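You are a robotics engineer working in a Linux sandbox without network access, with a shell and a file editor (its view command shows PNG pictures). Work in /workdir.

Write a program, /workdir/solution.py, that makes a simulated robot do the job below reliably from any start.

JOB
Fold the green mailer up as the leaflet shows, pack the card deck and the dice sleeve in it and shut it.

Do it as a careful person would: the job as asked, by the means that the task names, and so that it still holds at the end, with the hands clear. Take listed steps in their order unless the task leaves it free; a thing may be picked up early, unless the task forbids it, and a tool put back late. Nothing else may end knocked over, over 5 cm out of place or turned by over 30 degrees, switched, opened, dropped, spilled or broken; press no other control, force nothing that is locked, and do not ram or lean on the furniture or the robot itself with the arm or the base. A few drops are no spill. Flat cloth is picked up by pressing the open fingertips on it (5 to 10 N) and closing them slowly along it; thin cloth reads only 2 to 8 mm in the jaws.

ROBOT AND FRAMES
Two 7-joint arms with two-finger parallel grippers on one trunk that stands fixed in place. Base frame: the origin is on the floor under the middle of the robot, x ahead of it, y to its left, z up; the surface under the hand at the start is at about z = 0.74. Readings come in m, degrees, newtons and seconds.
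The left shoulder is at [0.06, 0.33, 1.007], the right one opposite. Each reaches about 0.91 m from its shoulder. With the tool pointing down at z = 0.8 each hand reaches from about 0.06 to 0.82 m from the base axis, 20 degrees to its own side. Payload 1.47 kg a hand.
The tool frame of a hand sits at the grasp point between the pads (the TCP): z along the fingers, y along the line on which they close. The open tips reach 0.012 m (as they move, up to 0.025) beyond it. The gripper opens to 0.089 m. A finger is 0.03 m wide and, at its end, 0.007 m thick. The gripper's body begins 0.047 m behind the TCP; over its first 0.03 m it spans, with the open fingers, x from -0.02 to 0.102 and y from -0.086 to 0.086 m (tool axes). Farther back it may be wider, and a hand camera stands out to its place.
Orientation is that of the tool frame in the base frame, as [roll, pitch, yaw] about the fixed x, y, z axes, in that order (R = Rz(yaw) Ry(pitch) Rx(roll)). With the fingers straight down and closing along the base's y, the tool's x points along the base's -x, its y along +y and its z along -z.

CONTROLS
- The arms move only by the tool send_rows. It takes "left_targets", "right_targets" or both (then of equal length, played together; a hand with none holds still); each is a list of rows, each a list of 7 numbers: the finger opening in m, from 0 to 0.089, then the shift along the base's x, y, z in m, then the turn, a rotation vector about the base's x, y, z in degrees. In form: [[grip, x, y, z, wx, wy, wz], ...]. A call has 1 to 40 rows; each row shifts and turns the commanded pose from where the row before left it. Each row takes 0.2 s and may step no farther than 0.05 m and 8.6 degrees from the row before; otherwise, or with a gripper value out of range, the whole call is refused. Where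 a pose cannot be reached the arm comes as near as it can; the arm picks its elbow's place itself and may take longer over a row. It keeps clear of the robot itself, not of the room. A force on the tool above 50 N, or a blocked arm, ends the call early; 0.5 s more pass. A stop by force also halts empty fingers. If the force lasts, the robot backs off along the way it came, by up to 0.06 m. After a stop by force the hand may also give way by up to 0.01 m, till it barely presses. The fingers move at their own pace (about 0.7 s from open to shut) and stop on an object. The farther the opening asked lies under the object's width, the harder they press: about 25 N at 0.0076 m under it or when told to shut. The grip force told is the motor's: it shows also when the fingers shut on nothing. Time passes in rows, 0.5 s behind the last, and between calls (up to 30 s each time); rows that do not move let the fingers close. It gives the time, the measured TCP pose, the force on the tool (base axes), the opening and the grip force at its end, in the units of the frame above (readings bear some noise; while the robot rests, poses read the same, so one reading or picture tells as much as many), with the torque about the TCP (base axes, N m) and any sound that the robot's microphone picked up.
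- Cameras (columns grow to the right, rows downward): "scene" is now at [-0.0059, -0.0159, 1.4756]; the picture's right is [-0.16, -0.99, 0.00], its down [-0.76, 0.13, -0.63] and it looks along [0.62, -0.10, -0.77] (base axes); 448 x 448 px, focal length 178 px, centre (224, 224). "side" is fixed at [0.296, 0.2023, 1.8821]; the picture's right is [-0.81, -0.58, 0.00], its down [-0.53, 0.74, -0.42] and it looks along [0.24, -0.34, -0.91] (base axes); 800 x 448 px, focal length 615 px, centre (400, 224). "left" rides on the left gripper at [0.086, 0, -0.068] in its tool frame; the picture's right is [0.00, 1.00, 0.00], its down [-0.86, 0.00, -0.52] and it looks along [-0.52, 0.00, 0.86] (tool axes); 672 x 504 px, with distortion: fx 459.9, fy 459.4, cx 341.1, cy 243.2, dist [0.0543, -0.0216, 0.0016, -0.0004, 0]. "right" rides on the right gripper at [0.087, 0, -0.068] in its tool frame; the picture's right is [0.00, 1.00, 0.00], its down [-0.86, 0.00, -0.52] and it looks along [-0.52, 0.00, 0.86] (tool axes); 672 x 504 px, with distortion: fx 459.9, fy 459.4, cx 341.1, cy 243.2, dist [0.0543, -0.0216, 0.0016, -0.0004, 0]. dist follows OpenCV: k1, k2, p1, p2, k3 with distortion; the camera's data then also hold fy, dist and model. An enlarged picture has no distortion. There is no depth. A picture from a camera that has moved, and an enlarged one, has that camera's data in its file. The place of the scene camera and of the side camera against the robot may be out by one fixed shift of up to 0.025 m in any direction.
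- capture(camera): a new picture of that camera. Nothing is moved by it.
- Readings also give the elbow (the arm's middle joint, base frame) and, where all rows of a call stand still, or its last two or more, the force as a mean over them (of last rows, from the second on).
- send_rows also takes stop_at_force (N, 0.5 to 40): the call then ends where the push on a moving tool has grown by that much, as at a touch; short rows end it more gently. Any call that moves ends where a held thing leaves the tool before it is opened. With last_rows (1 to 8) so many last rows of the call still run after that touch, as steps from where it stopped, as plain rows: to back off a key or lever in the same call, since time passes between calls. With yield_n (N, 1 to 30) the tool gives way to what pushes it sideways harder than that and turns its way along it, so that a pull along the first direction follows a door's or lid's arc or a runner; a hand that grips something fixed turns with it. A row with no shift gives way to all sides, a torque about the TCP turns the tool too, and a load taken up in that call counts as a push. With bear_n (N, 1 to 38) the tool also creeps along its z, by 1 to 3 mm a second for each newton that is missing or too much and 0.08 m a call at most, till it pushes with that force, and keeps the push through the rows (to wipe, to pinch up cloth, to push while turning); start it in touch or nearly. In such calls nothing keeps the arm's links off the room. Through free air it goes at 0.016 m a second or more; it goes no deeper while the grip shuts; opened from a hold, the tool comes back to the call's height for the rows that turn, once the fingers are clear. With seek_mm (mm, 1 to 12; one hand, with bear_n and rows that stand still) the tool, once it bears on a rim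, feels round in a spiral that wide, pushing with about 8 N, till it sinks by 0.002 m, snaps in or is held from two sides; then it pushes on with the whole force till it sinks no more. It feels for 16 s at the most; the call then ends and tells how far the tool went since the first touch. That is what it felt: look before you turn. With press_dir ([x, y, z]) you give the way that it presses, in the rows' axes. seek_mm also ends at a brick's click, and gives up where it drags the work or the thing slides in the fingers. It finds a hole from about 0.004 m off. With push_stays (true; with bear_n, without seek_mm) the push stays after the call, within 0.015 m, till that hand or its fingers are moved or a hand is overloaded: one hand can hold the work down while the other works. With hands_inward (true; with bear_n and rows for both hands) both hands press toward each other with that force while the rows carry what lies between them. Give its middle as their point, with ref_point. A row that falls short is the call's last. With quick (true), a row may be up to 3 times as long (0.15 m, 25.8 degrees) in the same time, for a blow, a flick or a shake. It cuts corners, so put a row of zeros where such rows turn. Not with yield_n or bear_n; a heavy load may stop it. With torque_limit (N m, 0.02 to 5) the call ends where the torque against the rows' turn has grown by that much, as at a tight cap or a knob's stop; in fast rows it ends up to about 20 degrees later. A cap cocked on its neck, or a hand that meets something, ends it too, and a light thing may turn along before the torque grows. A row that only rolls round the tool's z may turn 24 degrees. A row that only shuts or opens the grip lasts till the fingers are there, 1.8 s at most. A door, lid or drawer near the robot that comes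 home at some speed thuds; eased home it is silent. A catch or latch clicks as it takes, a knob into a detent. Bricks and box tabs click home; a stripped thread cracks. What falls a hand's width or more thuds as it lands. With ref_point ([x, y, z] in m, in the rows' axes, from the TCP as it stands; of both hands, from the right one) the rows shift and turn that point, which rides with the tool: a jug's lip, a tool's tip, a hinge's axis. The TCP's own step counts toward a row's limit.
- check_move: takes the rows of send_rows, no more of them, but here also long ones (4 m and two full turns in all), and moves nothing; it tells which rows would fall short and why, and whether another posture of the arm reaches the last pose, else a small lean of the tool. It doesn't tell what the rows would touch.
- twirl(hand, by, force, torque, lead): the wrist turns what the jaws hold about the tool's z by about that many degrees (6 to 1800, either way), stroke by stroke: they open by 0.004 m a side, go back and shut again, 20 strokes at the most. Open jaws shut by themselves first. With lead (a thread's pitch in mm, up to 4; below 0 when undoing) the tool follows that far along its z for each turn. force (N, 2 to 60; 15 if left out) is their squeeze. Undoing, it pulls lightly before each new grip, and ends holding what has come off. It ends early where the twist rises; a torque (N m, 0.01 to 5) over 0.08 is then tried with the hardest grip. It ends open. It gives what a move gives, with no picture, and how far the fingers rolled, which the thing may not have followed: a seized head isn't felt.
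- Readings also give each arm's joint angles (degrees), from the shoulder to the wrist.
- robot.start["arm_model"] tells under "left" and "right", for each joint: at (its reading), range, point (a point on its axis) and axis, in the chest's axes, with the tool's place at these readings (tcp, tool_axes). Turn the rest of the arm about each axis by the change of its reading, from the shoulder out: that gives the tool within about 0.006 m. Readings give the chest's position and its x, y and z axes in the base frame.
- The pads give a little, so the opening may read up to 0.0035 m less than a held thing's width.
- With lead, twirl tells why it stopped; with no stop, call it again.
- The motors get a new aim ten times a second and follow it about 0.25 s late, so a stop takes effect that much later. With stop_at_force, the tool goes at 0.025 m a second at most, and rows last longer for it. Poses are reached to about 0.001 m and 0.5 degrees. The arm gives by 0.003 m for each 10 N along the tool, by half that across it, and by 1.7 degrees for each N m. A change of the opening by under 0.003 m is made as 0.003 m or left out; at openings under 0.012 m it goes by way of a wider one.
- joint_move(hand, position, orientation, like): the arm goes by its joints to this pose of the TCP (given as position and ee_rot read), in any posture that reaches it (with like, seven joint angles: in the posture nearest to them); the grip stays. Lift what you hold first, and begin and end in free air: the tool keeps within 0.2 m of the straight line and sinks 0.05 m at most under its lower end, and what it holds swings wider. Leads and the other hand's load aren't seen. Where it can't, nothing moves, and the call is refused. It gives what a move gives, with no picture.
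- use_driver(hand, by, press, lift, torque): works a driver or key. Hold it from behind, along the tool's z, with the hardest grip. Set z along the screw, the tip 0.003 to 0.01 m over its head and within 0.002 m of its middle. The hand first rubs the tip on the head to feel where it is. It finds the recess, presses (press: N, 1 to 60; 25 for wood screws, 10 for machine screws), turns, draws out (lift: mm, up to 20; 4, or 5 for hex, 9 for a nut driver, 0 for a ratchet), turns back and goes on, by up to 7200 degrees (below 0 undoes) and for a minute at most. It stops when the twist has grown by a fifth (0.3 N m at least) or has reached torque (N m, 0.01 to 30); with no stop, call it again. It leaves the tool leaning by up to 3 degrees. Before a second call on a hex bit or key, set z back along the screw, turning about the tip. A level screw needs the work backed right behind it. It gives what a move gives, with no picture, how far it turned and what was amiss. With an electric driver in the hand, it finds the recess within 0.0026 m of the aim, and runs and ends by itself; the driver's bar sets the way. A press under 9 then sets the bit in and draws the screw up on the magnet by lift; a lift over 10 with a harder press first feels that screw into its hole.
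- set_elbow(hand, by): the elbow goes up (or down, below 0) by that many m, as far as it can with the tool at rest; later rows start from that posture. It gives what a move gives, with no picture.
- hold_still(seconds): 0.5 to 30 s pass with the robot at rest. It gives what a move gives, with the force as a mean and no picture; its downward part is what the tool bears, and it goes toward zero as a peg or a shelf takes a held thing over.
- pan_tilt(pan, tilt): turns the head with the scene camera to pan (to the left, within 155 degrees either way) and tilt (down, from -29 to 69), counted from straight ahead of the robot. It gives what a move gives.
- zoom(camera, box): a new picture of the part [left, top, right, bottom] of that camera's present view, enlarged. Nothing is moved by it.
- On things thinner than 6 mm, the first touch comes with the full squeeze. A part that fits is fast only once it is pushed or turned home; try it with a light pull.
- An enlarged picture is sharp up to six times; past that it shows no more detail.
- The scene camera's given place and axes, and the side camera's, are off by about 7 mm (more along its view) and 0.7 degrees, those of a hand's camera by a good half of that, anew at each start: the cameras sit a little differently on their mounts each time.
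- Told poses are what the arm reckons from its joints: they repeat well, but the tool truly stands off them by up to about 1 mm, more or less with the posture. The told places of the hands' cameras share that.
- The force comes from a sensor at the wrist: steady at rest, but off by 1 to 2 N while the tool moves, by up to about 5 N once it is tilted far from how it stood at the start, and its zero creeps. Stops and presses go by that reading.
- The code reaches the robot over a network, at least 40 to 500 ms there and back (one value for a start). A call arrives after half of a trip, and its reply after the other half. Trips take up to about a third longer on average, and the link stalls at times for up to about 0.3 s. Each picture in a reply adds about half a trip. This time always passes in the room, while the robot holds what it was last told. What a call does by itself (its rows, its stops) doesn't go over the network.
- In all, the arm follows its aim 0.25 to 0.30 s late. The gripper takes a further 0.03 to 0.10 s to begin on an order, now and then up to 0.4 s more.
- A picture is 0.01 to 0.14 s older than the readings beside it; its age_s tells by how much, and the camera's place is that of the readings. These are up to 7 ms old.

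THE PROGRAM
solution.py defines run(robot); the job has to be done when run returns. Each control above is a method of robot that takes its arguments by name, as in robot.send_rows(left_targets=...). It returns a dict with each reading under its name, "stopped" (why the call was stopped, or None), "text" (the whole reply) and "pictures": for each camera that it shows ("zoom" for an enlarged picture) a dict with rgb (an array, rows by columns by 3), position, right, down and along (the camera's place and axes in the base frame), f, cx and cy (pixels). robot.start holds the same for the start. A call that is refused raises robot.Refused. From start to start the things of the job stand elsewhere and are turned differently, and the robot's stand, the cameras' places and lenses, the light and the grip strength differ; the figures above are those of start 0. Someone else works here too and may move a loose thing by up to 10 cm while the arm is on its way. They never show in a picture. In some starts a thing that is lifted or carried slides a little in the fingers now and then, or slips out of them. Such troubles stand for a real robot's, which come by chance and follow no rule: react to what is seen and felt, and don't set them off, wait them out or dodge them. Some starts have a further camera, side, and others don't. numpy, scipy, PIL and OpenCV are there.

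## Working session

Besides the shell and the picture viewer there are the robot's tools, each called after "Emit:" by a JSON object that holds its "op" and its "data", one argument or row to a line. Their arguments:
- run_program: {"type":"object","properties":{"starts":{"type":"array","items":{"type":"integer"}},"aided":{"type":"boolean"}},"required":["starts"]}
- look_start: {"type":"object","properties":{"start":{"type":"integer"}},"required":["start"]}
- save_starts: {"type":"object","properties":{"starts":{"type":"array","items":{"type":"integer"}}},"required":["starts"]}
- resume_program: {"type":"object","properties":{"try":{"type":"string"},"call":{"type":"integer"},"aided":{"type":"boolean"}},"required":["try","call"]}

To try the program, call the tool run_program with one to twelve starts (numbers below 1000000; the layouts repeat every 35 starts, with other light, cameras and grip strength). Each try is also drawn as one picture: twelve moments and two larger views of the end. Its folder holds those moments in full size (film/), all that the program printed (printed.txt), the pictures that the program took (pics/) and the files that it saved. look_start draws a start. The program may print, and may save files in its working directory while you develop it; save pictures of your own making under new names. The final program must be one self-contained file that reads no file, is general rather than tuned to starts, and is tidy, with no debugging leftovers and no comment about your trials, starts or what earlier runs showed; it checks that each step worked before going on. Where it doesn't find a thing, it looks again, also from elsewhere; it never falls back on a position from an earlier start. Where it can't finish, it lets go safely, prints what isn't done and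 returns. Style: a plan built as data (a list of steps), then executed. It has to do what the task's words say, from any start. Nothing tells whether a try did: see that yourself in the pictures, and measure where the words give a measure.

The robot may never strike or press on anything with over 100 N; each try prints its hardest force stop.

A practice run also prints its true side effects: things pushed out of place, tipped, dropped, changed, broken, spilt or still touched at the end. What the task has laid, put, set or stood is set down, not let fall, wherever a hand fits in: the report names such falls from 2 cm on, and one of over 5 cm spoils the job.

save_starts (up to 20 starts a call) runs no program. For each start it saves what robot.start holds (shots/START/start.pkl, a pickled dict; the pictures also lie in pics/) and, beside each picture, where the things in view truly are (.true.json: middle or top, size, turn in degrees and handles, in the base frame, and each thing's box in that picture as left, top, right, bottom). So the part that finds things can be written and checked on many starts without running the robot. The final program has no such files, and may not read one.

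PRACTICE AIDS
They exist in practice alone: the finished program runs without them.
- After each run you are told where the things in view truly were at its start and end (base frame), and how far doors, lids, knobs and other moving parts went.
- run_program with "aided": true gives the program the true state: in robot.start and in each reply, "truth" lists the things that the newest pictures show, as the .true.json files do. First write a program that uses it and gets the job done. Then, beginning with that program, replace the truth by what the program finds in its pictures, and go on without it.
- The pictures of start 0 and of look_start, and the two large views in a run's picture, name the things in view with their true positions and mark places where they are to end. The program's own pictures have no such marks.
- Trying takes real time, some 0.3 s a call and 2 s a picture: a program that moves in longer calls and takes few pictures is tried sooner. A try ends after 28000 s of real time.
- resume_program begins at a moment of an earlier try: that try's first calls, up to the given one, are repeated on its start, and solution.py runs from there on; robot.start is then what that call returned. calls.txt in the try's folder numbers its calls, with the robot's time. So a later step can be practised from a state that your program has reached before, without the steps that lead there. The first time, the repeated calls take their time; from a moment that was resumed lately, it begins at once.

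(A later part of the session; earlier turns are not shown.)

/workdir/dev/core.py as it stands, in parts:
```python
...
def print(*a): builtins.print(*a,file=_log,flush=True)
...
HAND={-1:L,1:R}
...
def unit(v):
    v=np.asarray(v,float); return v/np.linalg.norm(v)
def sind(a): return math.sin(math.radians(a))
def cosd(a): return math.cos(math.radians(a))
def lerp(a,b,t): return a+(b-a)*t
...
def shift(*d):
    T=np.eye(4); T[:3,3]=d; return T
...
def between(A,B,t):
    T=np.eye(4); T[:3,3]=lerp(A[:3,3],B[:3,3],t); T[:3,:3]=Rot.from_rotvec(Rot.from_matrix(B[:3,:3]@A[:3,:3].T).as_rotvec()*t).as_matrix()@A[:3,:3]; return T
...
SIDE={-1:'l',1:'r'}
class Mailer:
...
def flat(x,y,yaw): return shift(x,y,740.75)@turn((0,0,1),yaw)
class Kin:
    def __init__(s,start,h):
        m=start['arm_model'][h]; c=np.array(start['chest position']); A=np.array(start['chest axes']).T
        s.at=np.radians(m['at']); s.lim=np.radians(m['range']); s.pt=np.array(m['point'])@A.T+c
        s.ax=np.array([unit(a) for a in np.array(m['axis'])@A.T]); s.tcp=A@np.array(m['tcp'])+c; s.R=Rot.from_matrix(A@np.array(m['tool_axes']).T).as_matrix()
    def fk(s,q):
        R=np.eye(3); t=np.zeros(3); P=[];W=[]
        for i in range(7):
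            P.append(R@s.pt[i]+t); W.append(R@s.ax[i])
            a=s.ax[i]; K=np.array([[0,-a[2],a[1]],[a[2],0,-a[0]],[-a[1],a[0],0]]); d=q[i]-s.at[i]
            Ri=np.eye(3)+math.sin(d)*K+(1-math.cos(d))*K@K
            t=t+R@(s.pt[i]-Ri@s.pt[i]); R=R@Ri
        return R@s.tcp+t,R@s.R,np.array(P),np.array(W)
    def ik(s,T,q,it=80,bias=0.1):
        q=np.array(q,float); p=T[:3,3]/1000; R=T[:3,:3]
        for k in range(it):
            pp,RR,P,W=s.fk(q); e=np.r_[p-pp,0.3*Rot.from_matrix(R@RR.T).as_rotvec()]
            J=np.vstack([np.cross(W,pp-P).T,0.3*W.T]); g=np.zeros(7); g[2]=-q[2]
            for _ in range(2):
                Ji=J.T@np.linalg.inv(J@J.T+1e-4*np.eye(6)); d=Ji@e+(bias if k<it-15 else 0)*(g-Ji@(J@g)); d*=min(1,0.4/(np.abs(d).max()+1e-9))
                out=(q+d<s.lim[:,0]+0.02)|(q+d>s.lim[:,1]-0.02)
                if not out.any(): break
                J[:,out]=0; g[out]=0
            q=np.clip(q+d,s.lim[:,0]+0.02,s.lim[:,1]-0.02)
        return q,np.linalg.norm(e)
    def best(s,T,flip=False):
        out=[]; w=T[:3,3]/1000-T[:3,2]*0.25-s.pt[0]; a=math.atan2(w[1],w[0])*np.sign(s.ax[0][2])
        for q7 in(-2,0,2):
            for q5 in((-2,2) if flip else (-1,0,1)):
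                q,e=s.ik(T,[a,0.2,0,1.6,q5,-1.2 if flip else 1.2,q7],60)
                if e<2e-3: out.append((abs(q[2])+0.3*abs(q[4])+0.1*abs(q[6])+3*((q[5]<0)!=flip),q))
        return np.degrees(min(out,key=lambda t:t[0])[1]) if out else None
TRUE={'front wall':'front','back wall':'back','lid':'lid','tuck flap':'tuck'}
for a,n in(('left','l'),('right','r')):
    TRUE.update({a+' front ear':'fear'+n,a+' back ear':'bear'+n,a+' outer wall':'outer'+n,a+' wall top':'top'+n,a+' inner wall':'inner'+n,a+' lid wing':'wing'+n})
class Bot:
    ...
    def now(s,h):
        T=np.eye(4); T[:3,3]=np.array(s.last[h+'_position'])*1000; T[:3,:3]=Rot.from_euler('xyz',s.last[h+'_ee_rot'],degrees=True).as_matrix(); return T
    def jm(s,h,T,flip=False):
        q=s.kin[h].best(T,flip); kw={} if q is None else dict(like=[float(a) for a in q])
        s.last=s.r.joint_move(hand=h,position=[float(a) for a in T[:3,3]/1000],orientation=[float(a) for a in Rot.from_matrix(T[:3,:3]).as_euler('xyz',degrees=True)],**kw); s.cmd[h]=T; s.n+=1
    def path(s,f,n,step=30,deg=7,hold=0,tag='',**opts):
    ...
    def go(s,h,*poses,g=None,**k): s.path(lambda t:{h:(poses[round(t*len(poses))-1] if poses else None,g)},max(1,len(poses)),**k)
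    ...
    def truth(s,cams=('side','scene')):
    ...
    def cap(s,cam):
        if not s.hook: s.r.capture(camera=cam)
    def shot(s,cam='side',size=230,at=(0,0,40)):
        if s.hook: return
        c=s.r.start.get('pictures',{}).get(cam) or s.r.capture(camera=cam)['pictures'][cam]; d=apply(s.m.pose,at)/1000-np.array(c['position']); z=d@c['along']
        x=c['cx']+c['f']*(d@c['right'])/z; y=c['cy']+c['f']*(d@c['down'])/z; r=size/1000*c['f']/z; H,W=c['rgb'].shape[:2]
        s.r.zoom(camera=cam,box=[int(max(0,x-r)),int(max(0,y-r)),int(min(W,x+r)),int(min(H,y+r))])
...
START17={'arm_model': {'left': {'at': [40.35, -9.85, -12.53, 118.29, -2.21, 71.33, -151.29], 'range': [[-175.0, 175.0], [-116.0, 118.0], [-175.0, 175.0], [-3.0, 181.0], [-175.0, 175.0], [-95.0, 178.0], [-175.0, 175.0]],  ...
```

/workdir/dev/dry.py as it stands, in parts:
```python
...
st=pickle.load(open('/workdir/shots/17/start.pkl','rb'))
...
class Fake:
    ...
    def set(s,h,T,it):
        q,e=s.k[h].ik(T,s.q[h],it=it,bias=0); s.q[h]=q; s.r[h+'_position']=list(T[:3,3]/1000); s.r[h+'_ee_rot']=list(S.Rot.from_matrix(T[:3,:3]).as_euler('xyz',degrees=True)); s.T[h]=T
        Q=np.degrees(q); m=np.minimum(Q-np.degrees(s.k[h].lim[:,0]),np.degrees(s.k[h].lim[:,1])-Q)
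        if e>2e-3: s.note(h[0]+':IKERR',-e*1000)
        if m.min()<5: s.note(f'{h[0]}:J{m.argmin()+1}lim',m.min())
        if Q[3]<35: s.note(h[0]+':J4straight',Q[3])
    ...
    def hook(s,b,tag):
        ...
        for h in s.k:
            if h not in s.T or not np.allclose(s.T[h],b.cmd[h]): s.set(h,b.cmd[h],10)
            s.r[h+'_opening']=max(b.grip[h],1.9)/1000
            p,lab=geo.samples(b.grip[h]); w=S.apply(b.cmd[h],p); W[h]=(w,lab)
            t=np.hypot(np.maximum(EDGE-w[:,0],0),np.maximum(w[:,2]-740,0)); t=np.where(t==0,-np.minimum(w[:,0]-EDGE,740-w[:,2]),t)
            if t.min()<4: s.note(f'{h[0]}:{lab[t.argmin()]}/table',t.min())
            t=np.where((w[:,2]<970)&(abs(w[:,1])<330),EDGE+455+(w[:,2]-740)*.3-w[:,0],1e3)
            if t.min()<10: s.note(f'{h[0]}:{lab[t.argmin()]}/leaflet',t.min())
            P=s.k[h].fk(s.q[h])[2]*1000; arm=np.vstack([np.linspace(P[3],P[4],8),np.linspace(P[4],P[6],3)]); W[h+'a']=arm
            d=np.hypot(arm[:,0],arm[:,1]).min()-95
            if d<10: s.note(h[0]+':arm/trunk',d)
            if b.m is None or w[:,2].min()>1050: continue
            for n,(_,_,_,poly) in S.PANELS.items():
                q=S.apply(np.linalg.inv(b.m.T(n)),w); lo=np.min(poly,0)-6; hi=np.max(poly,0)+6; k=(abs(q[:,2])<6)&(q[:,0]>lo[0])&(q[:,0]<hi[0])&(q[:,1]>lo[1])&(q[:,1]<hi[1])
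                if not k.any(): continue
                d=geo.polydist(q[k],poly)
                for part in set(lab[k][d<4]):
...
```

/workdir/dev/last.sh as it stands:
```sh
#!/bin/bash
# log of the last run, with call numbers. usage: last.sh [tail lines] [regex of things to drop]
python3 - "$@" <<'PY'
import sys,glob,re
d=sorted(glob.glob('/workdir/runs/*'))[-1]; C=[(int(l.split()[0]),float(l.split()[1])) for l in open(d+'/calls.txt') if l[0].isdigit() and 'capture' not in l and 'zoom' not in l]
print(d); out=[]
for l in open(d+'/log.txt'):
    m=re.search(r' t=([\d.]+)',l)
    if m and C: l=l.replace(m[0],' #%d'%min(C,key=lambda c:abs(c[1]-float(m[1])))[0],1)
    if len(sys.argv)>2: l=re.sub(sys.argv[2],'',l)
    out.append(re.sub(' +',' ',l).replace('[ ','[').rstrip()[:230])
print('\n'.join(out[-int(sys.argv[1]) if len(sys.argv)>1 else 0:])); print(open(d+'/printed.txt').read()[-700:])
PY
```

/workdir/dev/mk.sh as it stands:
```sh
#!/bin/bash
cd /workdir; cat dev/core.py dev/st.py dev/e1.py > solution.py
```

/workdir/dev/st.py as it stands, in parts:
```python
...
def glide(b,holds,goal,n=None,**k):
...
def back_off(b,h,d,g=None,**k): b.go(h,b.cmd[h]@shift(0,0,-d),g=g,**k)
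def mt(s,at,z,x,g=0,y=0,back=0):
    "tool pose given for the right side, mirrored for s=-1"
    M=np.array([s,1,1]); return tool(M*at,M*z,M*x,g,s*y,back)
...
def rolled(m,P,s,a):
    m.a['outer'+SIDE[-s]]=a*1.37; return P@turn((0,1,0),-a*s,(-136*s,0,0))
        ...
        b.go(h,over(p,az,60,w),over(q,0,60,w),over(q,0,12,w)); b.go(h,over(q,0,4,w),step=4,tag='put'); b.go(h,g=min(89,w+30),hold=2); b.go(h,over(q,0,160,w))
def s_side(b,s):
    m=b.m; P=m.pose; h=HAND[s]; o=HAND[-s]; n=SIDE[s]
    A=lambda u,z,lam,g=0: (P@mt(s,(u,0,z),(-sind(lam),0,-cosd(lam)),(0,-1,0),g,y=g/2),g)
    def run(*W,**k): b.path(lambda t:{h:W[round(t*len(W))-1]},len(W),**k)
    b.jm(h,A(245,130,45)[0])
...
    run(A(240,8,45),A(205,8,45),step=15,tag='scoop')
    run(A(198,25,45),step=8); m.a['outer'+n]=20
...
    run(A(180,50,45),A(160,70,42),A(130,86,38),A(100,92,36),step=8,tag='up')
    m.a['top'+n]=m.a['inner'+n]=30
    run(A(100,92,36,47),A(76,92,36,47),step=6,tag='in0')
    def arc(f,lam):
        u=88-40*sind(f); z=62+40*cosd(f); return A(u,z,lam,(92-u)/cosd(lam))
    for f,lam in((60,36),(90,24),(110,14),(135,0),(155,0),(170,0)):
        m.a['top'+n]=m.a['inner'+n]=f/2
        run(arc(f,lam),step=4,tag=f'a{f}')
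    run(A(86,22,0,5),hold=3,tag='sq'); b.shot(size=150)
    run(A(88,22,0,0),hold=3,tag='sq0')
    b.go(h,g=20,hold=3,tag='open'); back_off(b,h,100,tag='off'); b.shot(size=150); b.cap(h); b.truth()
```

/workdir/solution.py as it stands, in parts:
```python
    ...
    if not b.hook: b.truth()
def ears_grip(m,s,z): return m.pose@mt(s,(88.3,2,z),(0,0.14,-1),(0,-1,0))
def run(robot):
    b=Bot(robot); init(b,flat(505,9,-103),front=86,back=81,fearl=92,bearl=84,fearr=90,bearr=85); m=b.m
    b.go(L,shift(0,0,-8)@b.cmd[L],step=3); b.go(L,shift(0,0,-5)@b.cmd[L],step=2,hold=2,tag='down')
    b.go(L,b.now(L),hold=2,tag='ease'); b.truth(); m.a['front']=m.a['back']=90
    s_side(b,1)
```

Emit:
{"op": "resume_program", "data": {
  "try": "024_start17",
  "call": 131,
  "aided": true
}}

```text
start 17: the program ran to its end; ended at 311 s after 28 calls; force stops 0; side effects: mo box left front ear is still touched; mo box left back ear is still touched; picture: runs/025_start17/film.png
truly, at the start (base frame, m): green mailer middle [0.474, -0.071, 0.741], turned -90.0 degrees; card deck middle [0.562, 0.214, 0.749], turned 42.0 degrees; green mailer inside top [0.478, -0.071, 0.742], turned -90.0 degrees; dice sleeve middle [0.578, -0.377, 0.751], turned 0.0 degrees; green mailer left inner wall middle [0.475, 0.117, 0.741], turned to 0.0 degrees (shut 90.0, open 0.0); green mailer left wall top middle [0.475, 0.084, 0.741], turned to 0.0 degrees (shut 90.0, open 0.0); green mailer left outer wall middle [0.475, 0.051, 0.741], turned to -0.0 degrees (shut 90.0, open 0.0); green mailer left front ear middle [0.392, 0.041, 0.741], turned to -0.0 degrees (shut 90.0, open 0.0); green mailer left back ear middle [0.557, 0.041, 0.741], turned to 0.0 degrees (shut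 90.0, open 0.0); green mailer right front ear middle [0.391, -0.182, 0.741], turned to -0.0 degrees (shut 90.0, open 0.0); green mailer right wall top middle [0.473, -0.226, 0.741], turned to 0.0 degrees (shut 90.0, open 0.0); green mailer right outer wall middle [0.473, -0.193, 0.741], turned to -0.0 degrees (shut 90.0, open 0.0); green mailer right inner wall middle [0.473, -0.259, 0.741], turned to 0.0 degrees (shut 90.0, open 0.0); green mailer front wall middle [0.39, -0.071, 0.741], turned to 0.0 degrees (shut 90.0, open 0.0); green mailer right back ear middle [0.556, -0.183, 0.741], turned to 0.0 degrees (shut 90.0, open 0.0); green mailer left lid wing middle [0.643, 0.034, 0.741], turned to 0.0 degrees (shut 90.0, open 0.0)
truly, at the end (base frame, m): green mailer middle [0.509, 0.011, 0.741], turned -103.0 degrees; card deck middle [0.52, 0.4, 0.749], turned 90.0 degrees; green mailer inside top [0.513, 0.01, 0.742], turned -103.0 degrees; dice sleeve middle [0.52, -0.401, 0.751], turned 0.0 degrees; green mailer left front ear middle [0.501, 0.103, 0.77], turned to 91.8 degrees (shut 90.0, open 0.0); green mailer left back ear middle [0.558, 0.09, 0.77], turned to 91.8 degrees (shut 90.0, open 0.0); green mailer left outer wall middle [0.537, 0.13, 0.741], turned to 0.5 degrees (shut 90.0, open 0.0); green mailer right lid wing middle [0.537, -0.104, 0.856], turned to -1.4 degrees (shut 90.0, open 0.0); green mailer left wall top middle [0.544, 0.162, 0.742], turned to 0.3 degrees (shut 90.0, open 0.0); green mailer right wall top middle [0.489, -0.079, 0.805], turned to 37.2 degrees (shut 90.0, open 0.0); green mailer left lid wing middle [0.583, 0.102, 0.856], turned to 1.2 degrees (shut 90.0, open 0.0); green mailer right inner wall middle [0.494,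 -0.055, 0.787], turned to 96.4 degrees (shut 90.0, open 0.0); green mailer front wall middle [0.458, 0.023, 0.772], turned to 91.5 degrees (shut 90.0, open 0.0); green mailer back wall middle [0.561, -0.001, 0.772], turned to 91.5 degrees (shut 90.0, open 0.0); green mailer lid middle [0.56, -0.001, 0.855], turned to -1.5 degrees (shut 90.0, open 0.0); green mailer left inner wall middle [0.552, 0.194, 0.742], turned to 0.2 degrees (shut 90.0, open 0.0)
truly, parts that move: green mailer left inner wall turns from 90 (shut) to 0 (open) degrees: 0 at the start, 0 to 0.3 on the way, 0.2 at the end; green mailer left wall top turns from 90 (shut) to 0 (open) degrees: 0 at the start, 0 to 0.3 on the way, 0.3 at the end; green mailer left outer wall turns from 90 (shut) to 0 (open) degrees: -0 at the start, -0 to 7.1 on the way, 0.5 at the end; green mailer left front ear turns from 90 (shut) to 0 (open) degrees: -0 at the start, -0 to 92.1 on the way, 91.8 at the end; green mailer left back ear turns from 90 (shut) to 0 (open) degrees: 0 at the start, 0 to 92.1 on the way, 91.8 at the end; green mailer right front ear turns from 90 (shut) to 0 (open) degrees: -0 at the start, -0 to 92.5 on the way, 89.9 at the end; green mailer right wall top turns from 90 (shut) to 0 (open) degrees: 0 at the start, 0 to 50.3 on the way, 37.2 at the end; green mailer right outer wall turns from 90 (shut) to 0 (open) degrees: -0 at the start, -0 to 90.4 on the way, 87.8 at the end
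```

```bash
cd /workdir; dev/last.sh 40 '(fearl|bearl)=\d+'
```

```text
/workdir/runs/025_start17
 truth [508. 7.] -103.0 front=86 back=84 wingl=1 fearr=90 bearr=85
down #134 |l e=[0 1 6] F=[-2. -8.2 23.7] g=1.9 box=508,7,741 y-103 t0 front=92 back=92 fearr=90
ease #135 |l e=[0 0 0] F=[-0.4 -2.9 12.3] g=1.9 box=508,7,741 y-103 t0 front=92 back=92 fearr=90
 truth [508. 7.] -103.0 front=92 back=92 outerl=2 wingl=1 fearr=90 bearr=85
roll #138 |l e=[-1 -1 -5] F=[1.3 0.5 3.1] g=1.9 box=507,8,751 y-103 t6 outerl=6 front=92 back=92
scoop #139 |r e=[1 -1 -1] F=[0.2 0.1 -0.6] g=0.0 box=507,9,751 y-103 t7 outerl=7 front=92 back=92
unroll #141 |l e=[0 0 0] F=[-1.2 -4.2 13.2] g=1.9 box=507,8,741 y-103 t0 innerr=10 topr=11 outerr=13 front=92 back=92 bearr=86
up #142 |r e=[0 -1 -1] F=[0.8 0.4 -0.5] g=0.0 box=507,8,741 y-103 t0 innerr=6 topr=7 outerr=84 bearr=89 fearr=90 front=92
in0 #143 |r e=[1 0 0] F=[2. 0.8 -0.3] g=46.7 box=507,8,742 y-103 t0 innerr=15 topr=16 wingr=-4 outerr=90 bearr=90 fearr=90 front=92
a60 #144 |r e=[1 -1 0] F=[1.8 -0.1 0.5] g=47.5 box=507,8,741 y-103 t0 topr=38 innerr=25 outerr=90 wingr=-4 bearr=90 fearr=90 front=92
a90 #145 |r e=[1 0 0] F=[0.3 -0.1 0.3] g=47.1 box=508,8,741 y-103 t0 topr=50 innerr=45 outerr=90 bearr=90 fearr=90 front=92
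a110 #146 |r e=[1 0 0] F=[0.3 -1. 1.1] g=43.3 box=508,8,741 y-103 t0 topr=48 innerr=66 outerr=90 bearr=90 fearr=90 back=91 front=92
 !! a135 rightan: row 2 (row 2: joint 7 at its end (1 is at the shoulder); short by 0.003 m and 5.0 degrees)
a135 #147 |r e=[0 0 0] F=[2.3 1. 0.5] g=33.1 box=508,8,741 y-103 t0 topr=45 innerr=89 outerr=90 fearr=90 bearr=90 front=92 back=91
 !! a155 rightan: row 3 (row 3: joint 7 at its end (1 is at the shoulder); short by 0.003 m and 2.0 degrees)
a155 #148 |r e=[0 0 0] F=[5. -0.7 4.8] g=21.7 box=509,10,741 y-103 t0 topr=41 innerr=112 outerr=90 fearr=92 bearr=92 front=91
 !! a170 rightan: row 2 (row 2: joint 7 at its end (1 is at the shoulder); short by 0.004 m and 1.0 degrees)
a170 #149 |r e=[0 0 0] F=[10. 1. 7.1] g=13.3 box=509,10,741 y-103 t0 topr=44 innerr=123 outerr=90 fearr=92 bearr=92 front=91
 !! sq rightan: row 1 (row 1: joint 7 at its end (1 is at the shoulder); short by 0.006 m and 1.0 degrees)
sq #150 |r e=[0 0 0] F=[9.8 -0. 9. ] g=7.6 box=509,12,741 y-103 t0 topr=50 innerr=127 outerr=90 fearr=90 bearr=90 front=91
 !! sq0 rightan: row 1 (row 1: joint 7 at its end (1 is at the shoulder); short by 0.003 m and 1.0 degrees)
sq0 #153 |r e=[0 0 0] F=[9.5 -0.3 15.1] g=6.5 box=509,12,741 y-103 t0 innerr=126 outerr=90 fearr=90 bearr=90 front=91 back=91
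open #154 |r e=[-4 -3 -8] F=[1.1 -0.1 1.8] g=20.5 box=509,11,741 y-103 t0 innerr=121 outerr=90 fearr=90 bearr=90 front=91 back=91
off #155 |r e=[-4 -3 -8] F=[0.2 0. -0.4] g=20.5 box=509,11,741 y-103 t0 front=92 innerr=99 back=92 outerr=88
 truth [509. 11.] -103.0 front=92 back=92 lid=-2 wingl=1 fearr=90 bearr=85 outerr=90 topr=37 innerr=97 wingr=-1
```

```bash
cd /workdir
python3 - <<'E'
import re
s=open('/workdir/dev/st.py').read()
i=s.index('def s_side')
s=s[:i]+'''def ears_grip(m,s,z): return m.pose@mt(s,(88.3,2,z),(0,0.14,-1),(0,-1,0))
def s_side(b,s):
    m=b.m; P=m.pose; h=HAND[s]; o=HAND[-s]; n=SIDE[s]
    A=lambda u,z,lam,g=0,y=0: (P@mt(s,(u,0,z),(-sind(lam),0,-cosd(lam)),(0,-1,0),g,y=g/2+y),g)
    def run(*W,**k): b.path(lambda t:{h:W[round(t*len(W))-1]},len(W),**k)
    b.jm(h,A(245,130,45)[0])
    glide(b,{o:'base'},{'pose':lambda t:rolled(m,P,s,7*t)},n=3,tag='roll')
    run(A(240,8,45),A(205,8,45),step=15,tag='scoop')
    run(A(198,25,45),step=8); m.a['outer'+n]=20
    glide(b,{o:'base'},{'pose':lambda t:rolled(m,P,s,7*(1-t))},n=3,tag='unroll'); m.a['outer'+n]=90
    run(A(180,50,45),A(155,66,42),A(125,74,38),A(100,73,36),step=8,tag='up')
    rho=14
    for f,lam in((20,32),(45,26),(65,18),(80,10)):
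        m.a['top'+n]=f; run(A(90.5-rho*sind(f),62.5+rho*cosd(f),lam,y=7),step=3,tag=f'r{f}')
    run(A(78,64,10,y=-7),step=3,tag='over'); run(A(78,59,10,y=-7),step=2,hold=3,tag='press'); b.shot(size=120)
    run(A(55,61,6,0),step=4,tag='slide'); run(A(52,63,6,44),hold=3,tag='spread')
    def arc(f,lam,r=40):
        u=87-r*sind(f); z=60+r*cosd(f); return A(u,z,lam,(92-u)/cosd(lam))
    for f,lam in((110,10),(135,5),(155,0),(170,0)):
        m.a['inner'+n]=f-90
        run(arc(f,lam),step=4,tag=f'a{f}')
    run(A(85,18,0,7),hold=3,tag='sq'); b.shot(size=120)
    run(A(88,18,0,0),hold=3,tag='sq0')
    b.go(h,g=20,hold=3,tag='open'); back_off(b,h,100,tag='off'); b.shot(size=120); b.cap(h); b.truth()
'''
open('/workdir/dev/st.py','w').write(s)
E
cat > dev/e1.py <<'E'
JOINTS=True
def init(b,pose,**a):
    b.m=Mailer(pose); b.m.a.update(a)
    if not b.hook: b.truth()
def run(robot):
    b=Bot(robot); init(b,flat(508,7,-103),front=86,back=84,fearl=90,bearl=90,fearr=90,bearr=85); m=b.m
    if b.hook: b.jm(L,ears_grip(m,-1,18)); b.grip[L]=0
    b.go(L,shift(0,0,-10)@b.cmd[L],step=3,hold=2,tag='down')
    b.go(L,b.now(L),hold=2,tag='ease'); b.truth(); m.a['front']=m.a['back']=88
    s_side(b,1)
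E
dev/mk.sh; J=1 python3 dev/dry.py 330 | sed 's/l\[[^ ]*\]//'
```

```text
1 jm   r[79,-34,-45,121,-24,85,-139] | pads
2 down l:knu/fearl=3  r[79,-34,-45,121,-24,85,-139] | pads l:bearl l:fearl
3 ease l:knu/fearl=3  r[79,-34,-45,121,-24,85,-139] | pads l:bearl l:fearl
4 jm   r[-8,-6,0,146,60,55,142] | pads
5 roll l:knu/fearl=3 l:J7lim=2  r[-8,-6,0,146,60,55,142] | pads l:bearl l:fearl
6 scoop l:knu/fearl=3 r:pad-/table=4  r[-4,16,5,142,80,43,122] | pads l:bearl l:fearl
7  l:knu/fearl=3 r:bak/innerr=0  r[-3,13,5,143,79,43,125] | pads l:bearl l:fearl r:innerr
8 unroll l:knu/fearl=3 r:bak/innerr=3  r[-3,13,5,143,79,43,125] | pads l:bearl l:fearl r:innerr
9 up l:knu/fearl=3  r[8,8,13,137,67,30,155] | pads l:bearl l:fearl r:innerr
10 r20 l:knu/fearl=3  r[11,9,13,136,59,27,164] | pads l:bearl l:fearl r:innerr
11 r45 l:knu/fearl=3 r:J7lim=1  r[44,10,-18,134,53,30,174] | pads l:bearl l:fearl r:innerr r:topr
12 r65 l:knu/fearl=3 r:J7lim=1  r[92,29,-69,128,63,47,174] | pads l:bearl l:fearl r:innerr r:outerr r:topr
13 r80 l:knu/fearl=3 r:J7lim=1 r:arm/trunk=4 r:sbx/lid=4  r[100,58,-85,122,75,71,174] | pads l:bearl l:fearl r:innerr r:outerr r:topr
14 over l:knu/fearl=3 r:J7lim=1 r:arm/trunk=-14 r:sbx/lid=4 r:sbx/tuck=4  r[100,69,-90,120,82,80,174] | pads l:bearl l:fearl r:innerr r:outerr r:topr
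15 press l:knu/fearl=3 r:J7lim=1 r:arm/trunk=-14 r:sbx/lid=3 r:sbx/tuck=4 r:bak/topr=2 r:sbx/wingr=3  r[100,69,-89,120,82,80,174] | pads l:bearl l:fearl r:innerr
16 slide l:knu/fearl=3 r:J7lim=1 r:arm/trunk=-31 r:sbx/lid=3 r:sbx/tuck=4 r:sbx/wingr=3 r:IKERR=-51  r[101,92,-101,114,95,101,174] | pads l:bearl l:fearl r:innerr
17 spread l:knu/fearl=3 r:IKERR=-6 r:J7lim=1 r:arm/trunk=-20 r:sbx/lid=3 r:sbx/tuck=4 r:sbx/wingr=3  r[99,90,-99,117,92,99,174] | pads l:bearl l:fearl r:innerr
18 a110 l:knu/fearl=3 r:IKERR=-3 r:J7lim=1 r:arm/trunk=-24 r:sbx/lid=3 r:sbx/tuck=4 r:sbx/wingr=3  r[100,84,-94,120,93,91,173] | pads l:bearl l:fearl r:bearr r:fearr r:innerr r:outerr
19 a135 l:knu/fearl=3 r:J7lim=2 r:arm/trunk=-24 r:sbx/lid=2 r:sbx/tuck=4 r:sbx/wingr=2 r:IKERR=-9  r[99,90,-95,118,93,95,173] | pads l:bearl l:fearl r:bearr r:fearr r:innerr r:outerr r:topr
20 a155 l:knu/fearl=3 r:IKERR=-47 r:J7lim=2 r:arm/trunk=-31 r:sbx/lid=2 r:sbx/tuck=4 r:sbx/wingr=2  r[101,97,-98,115,94,100,173] | pads l:bearl l:fearl r:bearr r:fearr r:innerr r:outerr r:topr
21 a170 l:knu/fearl=3 r:IKERR=-45 r:J7lim=2 r:arm/trunk=-30 r:sbx/lid=2 r:sbx/tuck=4 r:ink/outerr=3 r:ink/topr=3 r:sbx/wingr=2  r[100,99,-99,115,95,101,173] | pads l:bearl l:fearl r:bearr r:fearr r:innerr r:outerr r:topr
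22 sq l:knu/fearl=3 r:IKERR=-33 r:J7lim=2 r:arm/trunk=-25 r:sbx/lid=2 r:knu/topr=3 r:knu/innerr=3 r:ink/innerr=4 r:sbx/wingr=2  r[100,100,-99,116,96,102,173] | pads l:bearl l:fearl r:bearr r:fearr r:innerr r:outerr r:topr
23 sq0 l:knu/fearl=3 r:IKERR=-35 r:J7lim=2 r:arm/trunk=-26 r:sbx/lid=2 r:ink/outerr=2 r:knu/outerr=2 r:knu/topr=2 r:ink/topr=3 r:knu/innerr=2 r:ink/innerr=1 r:sbx/wingr=2  r[100,100,-99,116,96,102,173] | pads l:bearl l:fearl r:bearr r:fearr r:innerr r:outerr r:topr
24 open l:knu/fearl=3 r:arm/trunk=-26 r:sbx/lid=2 r:sbx/wingr=2  r[100,100,-99,116,96,102,173] | pads l:bearl l:fearl r:innerr
25 off l:knu/fearl=3 r:IKERR=-33 r:J7lim=2 r:arm/trunk=-18 r:sbx/lid=3 r:sbx/tuck=4 r:sbx/wingr=3  r[90,106,-118,112,95,122,173] | pads l:bearl l:fearl r:innerr
```

```bash
cd /workdir; python3 - <<'E'
s=open('/workdir/dev/core.py').read()
i=s.index('class Kin'); j=s.index("TRUE={")
s=s[:i]+'''class Kin:
    def __init__(s,start,h):
        m=start['arm_model'][h]; c=np.array(start['chest position']); A=np.array(start['chest axes']).T
        s.at=np.radians(m['at']); s.lim=np.radians(m['range']); s.pt=(np.array(m['point'])@A.T+c)*1000
        s.ax=np.array([unit(a) for a in np.array(m['axis'])@A.T]); s.T=np.eye(4); s.T[:3,3]=(A@np.array(m['tcp'])+c)*1000; s.T[:3,:3]=Rot.from_matrix(A@np.array(m['tool_axes']).T).as_matrix()
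        s.K=np.zeros((7,4,4)); s.K[:,:3,:3]=np.cross(np.eye(3),s.ax[:,None]); s.K[:,:3,3]=np.cross(s.pt,s.ax); s.KK=s.K@s.K
    def fk(s,q):
        "q: (n,7) -> tool poses, joint points, joint axes"
        d=(q-s.at)[...,None,None]; M=np.eye(4)+np.sin(d)*s.K+(1-np.cos(d))*s.KK
        for i in range(1,7): M[:,i]=M[:,i-1]@M[:,i]
        Rm=M[...,:3,:3]; return M[:,6]@s.T,(Rm@s.pt[...,None])[...,0]+M[...,:3,3],(Rm@s.ax[...,None])[...,0]
    def ik(s,T,q,it=8,free=np.ones(7)):
        "joint limits are not enforced"
        for _ in range(it):
            F,P,W=s.fk(q); e=np.hstack([T[:3,3]-F[:,:3,3],300*Rot.from_matrix(T[:3,:3]@F[:,:3,:3].transpose(0,2,1)).as_rotvec()])
            Jt=np.concatenate([np.cross(W,F[:,None,:3,3]-P),300*W],2)*free[:,None]
            d=(Jt@np.linalg.solve(Jt.transpose(0,2,1)@Jt+100*np.eye(6),e[...,None]))[...,0]
            q=q+d*np.minimum(1,0.4/(np.abs(d).max(1,keepdims=True)+1e-9))
        return q,np.linalg.norm(e,axis=1),P
    def ease(s,q,e,P):
        "degrees to spare"
        m=np.degrees(np.minimum(q-s.lim[:,0],s.lim[:,1]-q)).min(1); Q=np.degrees(q)
        arm=lerp(P[:,3,None],P[:,4,None],np.linspace(0,1,4)[:,None]); trunk=(np.hypot(arm[...,0],arm[...,1]).min(1)-110)/2; low=(arm[...,2].min(1)-820)/2
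        return np.minimum.reduce([m,Q[:,3]-25,Q[:,5]+5,trunk,low])-10*np.maximum(e-2,0)
    def best(s,poses):
        "the posture at the first pose from which the others are followed most easily"
        T=poses[0]; w=T[:3,3]-T[:3,2]*250-s.pt[0]; a=math.atan2(w[1],w[0])*np.sign(s.ax[0][2])
        q=np.array([[a-0.8*q3,0.1+0.2*abs(q3),q3,1.8,0,1.2,0] for q3 in np.radians(np.arange(-60,61,15))]); q=np.vstack([q,q*[0,-2,1,1,1,1,1]+[a,0,0,0,0,0,0]-np.outer(q[:,2],[.8,0,0,0,0,0,0])])
        q,e,P=s.ik(T,q,40,np.array([1,1,0,1,1,1,1.])); q0=q=(q+np.pi)%(2*np.pi)-np.pi; m=s.ease(q,e,P)
        for A,B in zip(poses,poses[1:]):
            n=1+int(np.linalg.norm(B-A,axis=0)@[4,4,4,0.02])
            for k in range(1,n+1): q,e,P=s.ik(between(A,B,k/n),q,4); m=np.minimum(m,s.ease(q,e,P))
        k=np.argmax(np.minimum(m,30)-3*abs(q0[:,2])); return np.degrees(q0[k]),m[k]
'''+s[j:]
s=s.replace('''    def jm(s,h,T,flip=False):
        q=s.kin[h].best(T,flip); kw={} if q is None else dict(like=[float(a) for a in q])
''','''    def jm(s,h,T,*then):
        q,m=s.kin[h].best([T,*then]); kw=dict(like=[float(a) for a in q])
        if m<8 or JOINTS: print('  jm',h,np.round(q),'margin',round(m))
''')
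open('/workdir/dev/core.py','w').write(s)
s=open('/workdir/dev/dry.py').read()
s=s.replace("q,e=s.k[h].ik(T,s.q[h],it=it,bias=0); s.q[h]=q;","q,e,_=s.k[h].ik(T,s.q[h][None],it=it); q=q[0]; e=e[0]/1000; s.q[h]=q;").replace("P=s.k[h].fk(s.q[h])[2]*1000","P=s.k[h].fk(s.q[h][None])[1][0]")
open('/workdir/dev/dry.py','w').write(s)
E
dev/mk.sh; cat > dev/grid.py <<'E'
import sys,os,pickle,time; os.chdir('/tmp'); sys.path[:0]=['/workdir']
from solution import *
from builtins import print
K={h:Kin(START17,h) for h in(L,R)}
def grid(paths,xs=(480,560),ys=(-100,0,100),yaws=range(-165,-10,15)):
    "paths: {hand:[poses in box frame]}"
    print('  x    y  '+' '.join(f'{a:7d}' for a in yaws))
    for x in xs:
        for y in ys:
            print(f'{x} {y:4d}  '+' '.join('/'.join(f'{max(-9,min(40,K[h].best([flat(x,y,a)@T for T in p])[1])):.0f}' for h,p in paths).rjust(7) for a in yaws))
E
cat > /tmp/g.py <<'E'
import sys; sys.path[:0]=['/workdir/dev']
from grid import *
A=lambda u,z,lam,g=0,y=0: mt(1,(u,0,z),(-sind(lam),0,-cosd(lam)),(0,-1,0),g,y=g/2+y)
t=time.time()
grid([(L,[mt(-1,(88.3,2,z),(0,0.14,-1),(0,-1,0)) for z in(120,15)]),(R,[A(245,130,45),A(240,8,45),A(180,50,45),A(100,73,36),A(78,64,10),A(50,60,6),A(88,18,0),A(88,140,0)])])
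print(time.time()-t)
E
python3 /tmp/g.py
```

```text
  x    y     -165    -150    -135    -120    -105     -90     -75     -60     -45     -30     -15
480 -100    36/-9   32/-9   30/-9   28/-9   31/-9   35/-9   37/24   40/31   40/-9   40/-9   40/-9
480    0     40/9   30/-9   36/-9   15/-9   25/-9   30/-9   30/10   33/21   36/-9   40/-9   40/-9
480  100     38/7   34/13    31/7   18/-9   -1/-9   18/-9    29/0   29/13   31/-9   34/-9   38/-9
560 -100    31/-9   30/-4   32/-9   24/-9   35/-9    35/8   40/30   40/-9   40/-9   40/-9   40/-9
560    0    40/14    33/8   29/-9   26/-9   31/-9   30/-4   35/17   37/-9   40/-9   40/-9   40/-9
560  100    40/31    40/8   33/-9   35/-9   17/-9   31/-9    30/5   32/-8   34/-9   38/-9   40/-9
1.8617253303527832
```

```bash
cd /workdir; python3 - <<'E'
s=open('/workdir/dev/st.py').read()
s=s.replace("""    m=b.m; P=m.pose; h=HAND[s]; o=HAND[-s]; n=SIDE[s]
    A=lambda""","""    m=b.m; h=HAND[s]; o=HAND[-s]; n=SIDE[s]
    carry(b,o,flat(510,-70*s,-90+22*s)); P=m.pose
    A=lambda""")
s=s.replace("b.jm(h,A(245,130,45)[0])","b.jm(h,*[A(*w)[0] for w in((245,130,45),(240,8,45),(100,73,36),(78,64,10),(50,60,6),(88,18,0))])")
s=s.replace("def s_side","""def carry(b,h,G):
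    P=b.m.pose; up=shift(0,0,6)
    glide(b,{h:'base'},{'pose':up@P},n=1); glide(b,{h:'base'},{'pose':up@G},n=10); glide(b,{h:'base'},{'pose':G},n=2,tag='carry')
def s_side""")
open('/workdir/dev/st.py','w').write(s)
E
dev/mk.sh; J=1 python3 dev/dry.py 330 | sed 's/l:knu.fearl=3//' | cut -c1-170
```

```text
  jm left [  -3.   26.   30.  123.  -29.   30. -144.] margin 31
1 jm  l[-3,26,30,123,-29,30,-144] r[79,-34,-45,121,-24,85,-139] | pads
2 down  l[-2,27,29,122,-31,29,-143] r[79,-34,-45,121,-24,85,-139] | pads l:bearl l:fearl
3 ease  l[-2,27,29,122,-31,29,-143] r[79,-34,-45,121,-24,85,-139] | pads l:bearl l:fearl
4   l[-3,27,30,122,-30,29,-144] r[79,-34,-45,121,-24,85,-139] | pads l:bearl l:fearl
5   l[18,27,22,119,-29,36,-97] r[79,-34,-45,121,-24,85,-139] | pads l:bearl l:fearl
6 carry  l[18,27,22,119,-30,35,-96] r[79,-34,-45,121,-24,85,-139] | pads l:bearl l:fearl
  jm right [ 15.  49. -45.  77.  60. 106. 124.] margin 25
7 jm  l[18,27,22,119,-30,35,-96] r[15,49,-45,77,60,106,124] | pads
8 roll  l[14,24,23,125,-29,25,-97] r[15,49,-45,77,60,106,124] | pads l:bearl l:fearl
9 scoop  r:pad-/table=4 l[14,24,23,125,-29,25,-97] r[20,56,-41,86,65,94,117] | pads l:bearl l:fearl
10   r:bak/innerr=0 l[14,24,23,125,-29,25,-97] r[21,53,-42,87,65,94,118] | pads l:bearl l:fearl r:innerr
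11 unroll  r:bak/innerr=3 l[18,27,22,119,-30,35,-96] r[21,53,-42,87,65,94,118] | pads l:bearl l:fearl r:innerr
12 up  l[18,27,22,119,-30,35,-96] r[44,37,-48,105,60,81,128] | pads l:bearl l:fearl r:innerr
13 r20  l[18,27,22,119,-30,35,-96] r[48,36,-50,107,59,76,130] | pads l:bearl l:fearl r:innerr
14 r45  l[18,27,22,119,-30,35,-96] r[54,34,-52,109,56,71,133] | pads l:bearl l:fearl r:innerr r:topr
15 r65  l[18,27,22,119,-30,35,-96] r[61,34,-55,111,51,64,138] | pads l:bearl l:fearl r:innerr r:outerr r:topr
16 r80  r:sbx/lid=4 l[18,27,22,119,-30,35,-96] r[68,34,-58,113,47,59,144] | pads l:bearl l:fearl r:innerr r:outerr r:topr
17 over  r:sbx/lid=4 r:sbx/tuck=4 l[18,27,22,119,-30,35,-96] r[70,34,-58,113,47,58,145] | pads l:bearl l:fearl r:innerr r:outerr r:topr
18 press  r:sbx/lid=3 r:sbx/tuck=4 r:bak/topr=2 r:sbx/wingr=3 l[18,27,22,119,-30,35,-96] r[70,34,-58,114,47,58,145] | pads l:bearl l:fearl r:innerr
19 slide  r:sbx/lid=3 r:sbx/tuck=4 r:sbx/wingr=3 l[18,27,22,119,-30,35,-96] r[75,35,-59,114,45,56,150] | pads l:bearl l:fearl r:innerr
20 spread  r:sbx/lid=3 r:sbx/tuck=4 r:sbx/wingr=3 l[18,27,22,119,-30,35,-96] r[73,35,-59,114,45,56,147] | pads l:bearl l:fearl r:innerr
21 a110  r:sbx/lid=3 r:sbx/tuck=4 r:sbx/wingr=3 l[18,27,22,119,-30,35,-96] r[68,36,-56,114,49,56,143] | pads l:bearl l:fearl r:bearr r:fearr r:innerr r:outerr
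22 a135  r:sbx/lid=2 r:sbx/tuck=4 r:sbx/wingr=2 l[18,27,22,119,-30,35,-96] r[71,38,-57,115,48,53,146] | pads l:bearl l:fearl r:bearr r:fearr r:innerr r:outerr r:topr
23 a155  r:sbx/lid=2 r:sbx/tuck=4 r:sbx/wingr=2 l[18,27,22,119,-30,35,-96] r[74,41,-58,115,46,51,149] | pads l:bearl l:fearl r:bearr r:fearr r:innerr r:outerr r:topr
24 a170  r:sbx/lid=2 r:sbx/tuck=4 r:ink/outerr=3 r:ink/topr=3 r:sbx/wingr=2 l[18,27,22,119,-30,35,-96] r[73,41,-57,115,46,50,148] | pads l:bearl l:fearl r:bearr r:fearr r
25 sq  r:sbx/lid=2 r:knu/topr=3 r:ink/innerr=4 r:knu/innerr=3 r:sbx/wingr=2 l[18,27,22,119,-30,35,-96] r[73,41,-57,115,46,50,147] | pads l:bearl l:fearl r:bearr r:fearr r
26 sq0  r:sbx/lid=2 r:knu/outerr=2 r:ink/outerr=2 r:ink/topr=3 r:knu/topr=2 r:ink/innerr=1 r:knu/innerr=2 r:sbx/wingr=2 l[18,27,22,119,-30,35,-96] r[73,41,-57,115,46,50,1
27 open  r:sbx/lid=2 r:sbx/wingr=2 l[18,27,22,119,-30,35,-96] r[73,41,-57,115,46,50,147] | pads l:bearl l:fearl r:innerr
28 off  r:sbx/lid=3 r:sbx/tuck=4 r:sbx/wingr=3 l[18,27,22,119,-30,35,-96] r[81,32,-69,112,35,60,154] | pads l:bearl l:fearl r:innerr
```

Emit:
{"op": "resume_program", "data": {
  "try": "024_start17",
  "call": 131,
  "aided": true
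}}

```text
start 17: the program ran to its end; ended at 322 s after 37 calls; force stops 0; side effects: mo box left front ear is still touched; mo box left back ear is still touched; picture: runs/026_start17/film.png
truly, at the start (base frame, m): green mailer middle [0.474, -0.071, 0.741], turned -90.0 degrees; card deck middle [0.562, 0.214, 0.749], turned 42.0 degrees; green mailer inside top [0.478, -0.071, 0.742], turned -90.0 degrees; dice sleeve middle [0.578, -0.377, 0.751], turned 0.0 degrees; green mailer left inner wall middle [0.475, 0.117, 0.741], turned to 0.0 degrees (shut 90.0, open 0.0); green mailer left wall top middle [0.475, 0.084, 0.741], turned to 0.0 degrees (shut 90.0, open 0.0); green mailer left outer wall middle [0.475, 0.051, 0.741], turned to -0.0 degrees (shut 90.0, open 0.0); green mailer left front ear middle [0.392, 0.041, 0.741], turned to -0.0 degrees (shut 90.0, open 0.0); green mailer left back ear middle [0.557, 0.041, 0.741], turned to 0.0 degrees (shut 90.0, open 0.0); green mailer right front ear middle [0.391, -0.182, 0.741], turned to -0.0 degrees (shut 90.0, open 0.0); green mailer right wall top middle [0.473, -0.226, 0.741], turned to 0.0 degrees (shut 90.0, open 0.0); green mailer right outer wall middle [0.473, -0.193, 0.741], turned to -0.0 degrees (shut 90.0, open 0.0); green mailer right inner wall middle [0.473, -0.259, 0.741], turned to 0.0 degrees (shut 90.0, open 0.0); green mailer front wall middle [0.39, -0.071, 0.741], turned to 0.0 degrees (shut 90.0, open 0.0); green mailer right back ear middle [0.556, -0.183, 0.741], turned to 0.0 degrees (shut 90.0, open 0.0); green mailer left lid wing middle [0.643, 0.034, 0.741], turned to 0.0 degrees (shut 90.0, open 0.0)
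truly, at the end (base frame, m): green mailer middle [0.51, -0.07, 0.741], turned -67.0 degrees; card deck middle [0.52, 0.4, 0.749], turned 90.0 degrees; green mailer inside top [0.514, -0.068, 0.742], turned -67.0 degrees; dice sleeve middle [0.52, -0.401, 0.751], turned 0.0 degrees; green mailer left front ear middle [0.449, 0.001, 0.769], turned to 90.1 degrees (shut 90.0, open 0.0); green mailer left back ear middle [0.503, 0.023, 0.769], turned to 90.3 degrees (shut 90.0, open 0.0); green mailer left outer wall middle [0.463, 0.043, 0.742], turned to 1.6 degrees (shut 90.0, open 0.0); green mailer right lid wing middle [0.598, -0.147, 0.856], turned to -1.1 degrees (shut 90.0, open 0.0); green mailer left wall top middle [0.45, 0.074, 0.743], turned to 0.3 degrees (shut 90.0, open 0.0); green mailer right inner wall middle [0.55, -0.164, 0.81], turned to 49.7 degrees (shut 90.0, open 0.0); green mailer left lid wing middle [0.516, 0.047, 0.856], turned to 1.2 degrees (shut 90.0, open 0.0); green mailer right wall top middle [0.56, -0.189, 0.792], turned to 48.4 degrees (shut 90.0, open 0.0); green mailer front wall middle [0.462, -0.09, 0.772], turned to 92.1 degrees (shut 90.0, open 0.0); green mailer back wall middle [0.559, -0.049, 0.772], turned to 92.1 degrees (shut 90.0, open 0.0); green mailer left inner wall middle [0.438, 0.104, 0.744], turned to 0.2 degrees (shut 90.0, open 0.0); green mailer lid middle [0.557, -0.05, 0.855], turned to -1.2 degrees (shut 90.0, open 0.0)
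truly, parts that move: green mailer left inner wall turns from 90 (shut) to 0 (open) degrees: 0 at the start, 0 to 0.3 on the way, 0.2 at the end; green mailer left wall top turns from 90 (shut) to 0 (open) degrees: 0 at the start, 0 to 0.3 on the way, 0.3 at the end; green mailer left outer wall turns from 90 (shut) to 0 (open) degrees: -0 at the start, -0 to 6.9 on the way, 1.6 at the end; green mailer left front ear turns from 90 (shut) to 0 (open) degrees: -0 at the start, -0 to 91.5 on the way, 90.1 at the end; green mailer left back ear turns from 90 (shut) to 0 (open) degrees: 0 at the start, 0 to 92 on the way, 90.3 at the end; green mailer right front ear turns from 90 (shut) to 0 (open) degrees: -0 at the start, -0 to 90 on the way, 89.5 at the end; green mailer right wall top turns from 90 (shut) to 0 (open) degrees: 0 at the start, 0 to 86.8 on the way, 48.4 at the end; green mailer right outer wall turns from 90 (shut) to 0 (open) degrees: -0 at the start, -0 to 90.4 on the way, 89.4 at the end
```

```bash
cd /workdir; dev/last.sh 40 '(fearl|bearl)=\d+'
```

```text
/workdir/runs/026_start17
 truth [508. 7.] -103.0 front=86 back=84 wingl=1 fearr=90 bearr=85
down #133 |l e=[0 0 3] F=[-1.5 -6.4 18.8] g=1.9 [30,23,-3,124,-2,24,-163] box=508,7,741 y-103 t0 front=92 back=92 fearr=90
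ease #134 |l e=[0 0 0] F=[-0.5 -2.7 12. ] g=1.9 [30,23,-3,124,-2,24,-163] box=508,7,741 y-103 t0 front=92 back=92 fearr=90
 truth [508. 7.] -103.0 front=92 back=92 outerl=1 wingl=1 fearr=90 bearr=85
carry #138 |l e=[-1 -1 0] F=[-5. -2.2 15.8] g=1.9 [50,25,-11,120,-5,31,-113] box=507,-69,741 y-68 t0 front=92 back=92 fearr=90 bearr=85
 jm right [15. 49. -45. 77. 60. 106. 124.] margin 25
roll #140 |l e=[-2 -1 -5] F=[1.3 -0.1 3.7] g=1.9 [47,22,-9,127,-2,21,-117] box=507,-69,751 y-68 t6 outerl=6 front=92 back=92
scoop #141 |r e=[0 -1 -1] F=[-0.3 -0.3 -0.6] g=0.0 [18,55,-38,86,63,92,118] box=507,-69,751 y-68 t6 outerl=6 front=92 back=92
unroll #143 |l e=[0 -1 0] F=[-2.3 -1.9 11.9] g=1.9 [50,25,-10,121,-5,31,-113] box=508,-70,742 y-68 t1 innerr=10 topr=11 outerr=13 front=92 back=92 bearr=86
up #144 |r e=[0 0 -1] F=[0.6 -0.3 -0.4] g=0.0 [41,35,-44,105,58,78,128] box=508,-70,741 y-68 t0 innerr=4 topr=5 outerr=86 bearr=89 fearr=90 front=92
r20 #145 |r e=[1 0 0] F=[1.8 -0.4 0. ] g=0.0 [45,34,-46,107,56,74,131] box=508,-70,741 y-68 t0 innerr=7 topr=8 wingr=-4 outerr=90 bearr=90 fearr=90 front=92
r45 #146 |r e=[3 0 1] F=[3.7 -1.2 2.7] g=0.0 [50,32,-48,109,53,69,135] box=508,-70,741 y-68 t0 innerr=11 topr=17 wingr=-4 outerr=90 bearr=90 fearr=90 front=92
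r65 #147 |r e=[2 0 2] F=[3.5 0.2 2.9] g=0.0 [58,31,-50,112,48,62,140] box=508,-70,741 y-68 t0 topr=37 innerr=11 wingr=-4 outerr=90 bearr=90 fearr=90 front=92
r80 #148 |r e=[2 0 3] F=[3.2 -1. 4.7] g=0.0 [66,32,-55,114,44,57,146] box=508,-70,741 y-68 t0 topr=50 innerr=11 wingr=-4 outerr=90 bearr=90 fearr=90 front=92
over #149 |r e=[3 0 1] F=[4.2 -0.7 2.9] g=0.0 [67,31,-54,114,44,57,147] box=508,-70,741 y-68 t0 topr=68 innerr=11 outerr=90 bearr=90 fearr=90
press #150 |r e=[3 1 4] F=[4.3 -1.6 7.7] g=0.0 [66,31,-54,114,44,56,146] box=508,-70,741 y-68 t0 topr=73 innerr=15 outerr=90 bearr=90 fearr=90
slide #153 |r e=[13 4 8] F=[16.2 2.1 10.5] g=0.0 [70,31,-56,114,42,54,151] box=510,-67,744 y-66 t2 topr=75 innerr=17 outerr=90 bearr=90 fearr=90
spread #154 |r e=[3 1 2] F=[4.5 0.3 3. ] g=44.1 [69,32,-55,115,42,54,149] box=510,-67,741 y-66 t0 topr=74 innerr=14 outerr=90 fearr=90 bearr=90 front=92
a110 #155 |r e=[0 4 14] F=[-0.6 -6.8 26.4] g=46.0 [66,32,-52,115,46,53,145] box=510,-67,741 y-66 t0 topr=74 innerr=18 outerr=90 bearr=90 fearr=90
a135 #156 |r e=[3 7 16] F=[1.5 1.6 6.2] g=33.1 [68,33,-54,116,45,49,147] box=509,-68,741 y-67 t0 topr=77 innerr=47 outerr=90 bearr=90 fearr=90 front=91
a155 #157 |r e=[0 0 -1] F=[-0.6 -0.9 0.7] g=21.7 [71,38,-54,115,41,48,151] box=510,-68,741 y-67 t0 topr=87 innerr=74 outerr=90 fearr=90 bearr=90 front=91 back=91
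a170 #158 |r e=[-2 0 2] F=[-2.5 -3.1 6. ] g=14.4 [70,38,-54,115,42,48,150] box=510,-68,741 y-67 t0 topr=87 innerr=82 outerr=90 fearr=90 bearr=90 front=91
sq #159 |r e=[-3 1 5] F=[-4. -3.3 9.4] g=13.3 [70,38,-53,115,42,48,150] box=511,-69,741 y-67 t0 topr=84 innerr=86 outerr=89 fearr=90 bearr=90 front=91
sq0 #162 |r e=[-2 1 5] F=[-3.7 -3.9 11.5] g=12.9 [69,38,-53,115,42,48,150] box=511,-69,741 y-67 t0 topr=82 innerr=89 outerr=89 fearr=90 bearr=90 front=91
open #163 |r e=[-2 2 5] F=[-0.2 -0.7 0. ] g=20.9 [69,38,-53,115,42,48,149] box=510,-69,741 y-67 t0 topr=78 innerr=87 outerr=89 bearr=90 fearr=90 back=91
off #164 |r e=[0 0 -1] F=[0.4 -0.1 -0.3] g=20.5 [77,28,-64,113,30,58,157] box=510,-70,741 y-67 t0 topr=77 innerr=51 front=91 back=91
 truth [510. -70.] -67.0 front=92 back=92 lid=-1 outerl=2 wingl=1 fearr=90 bearr=85 outerr=90 topr=48 innerr=50 wingr=-1
```

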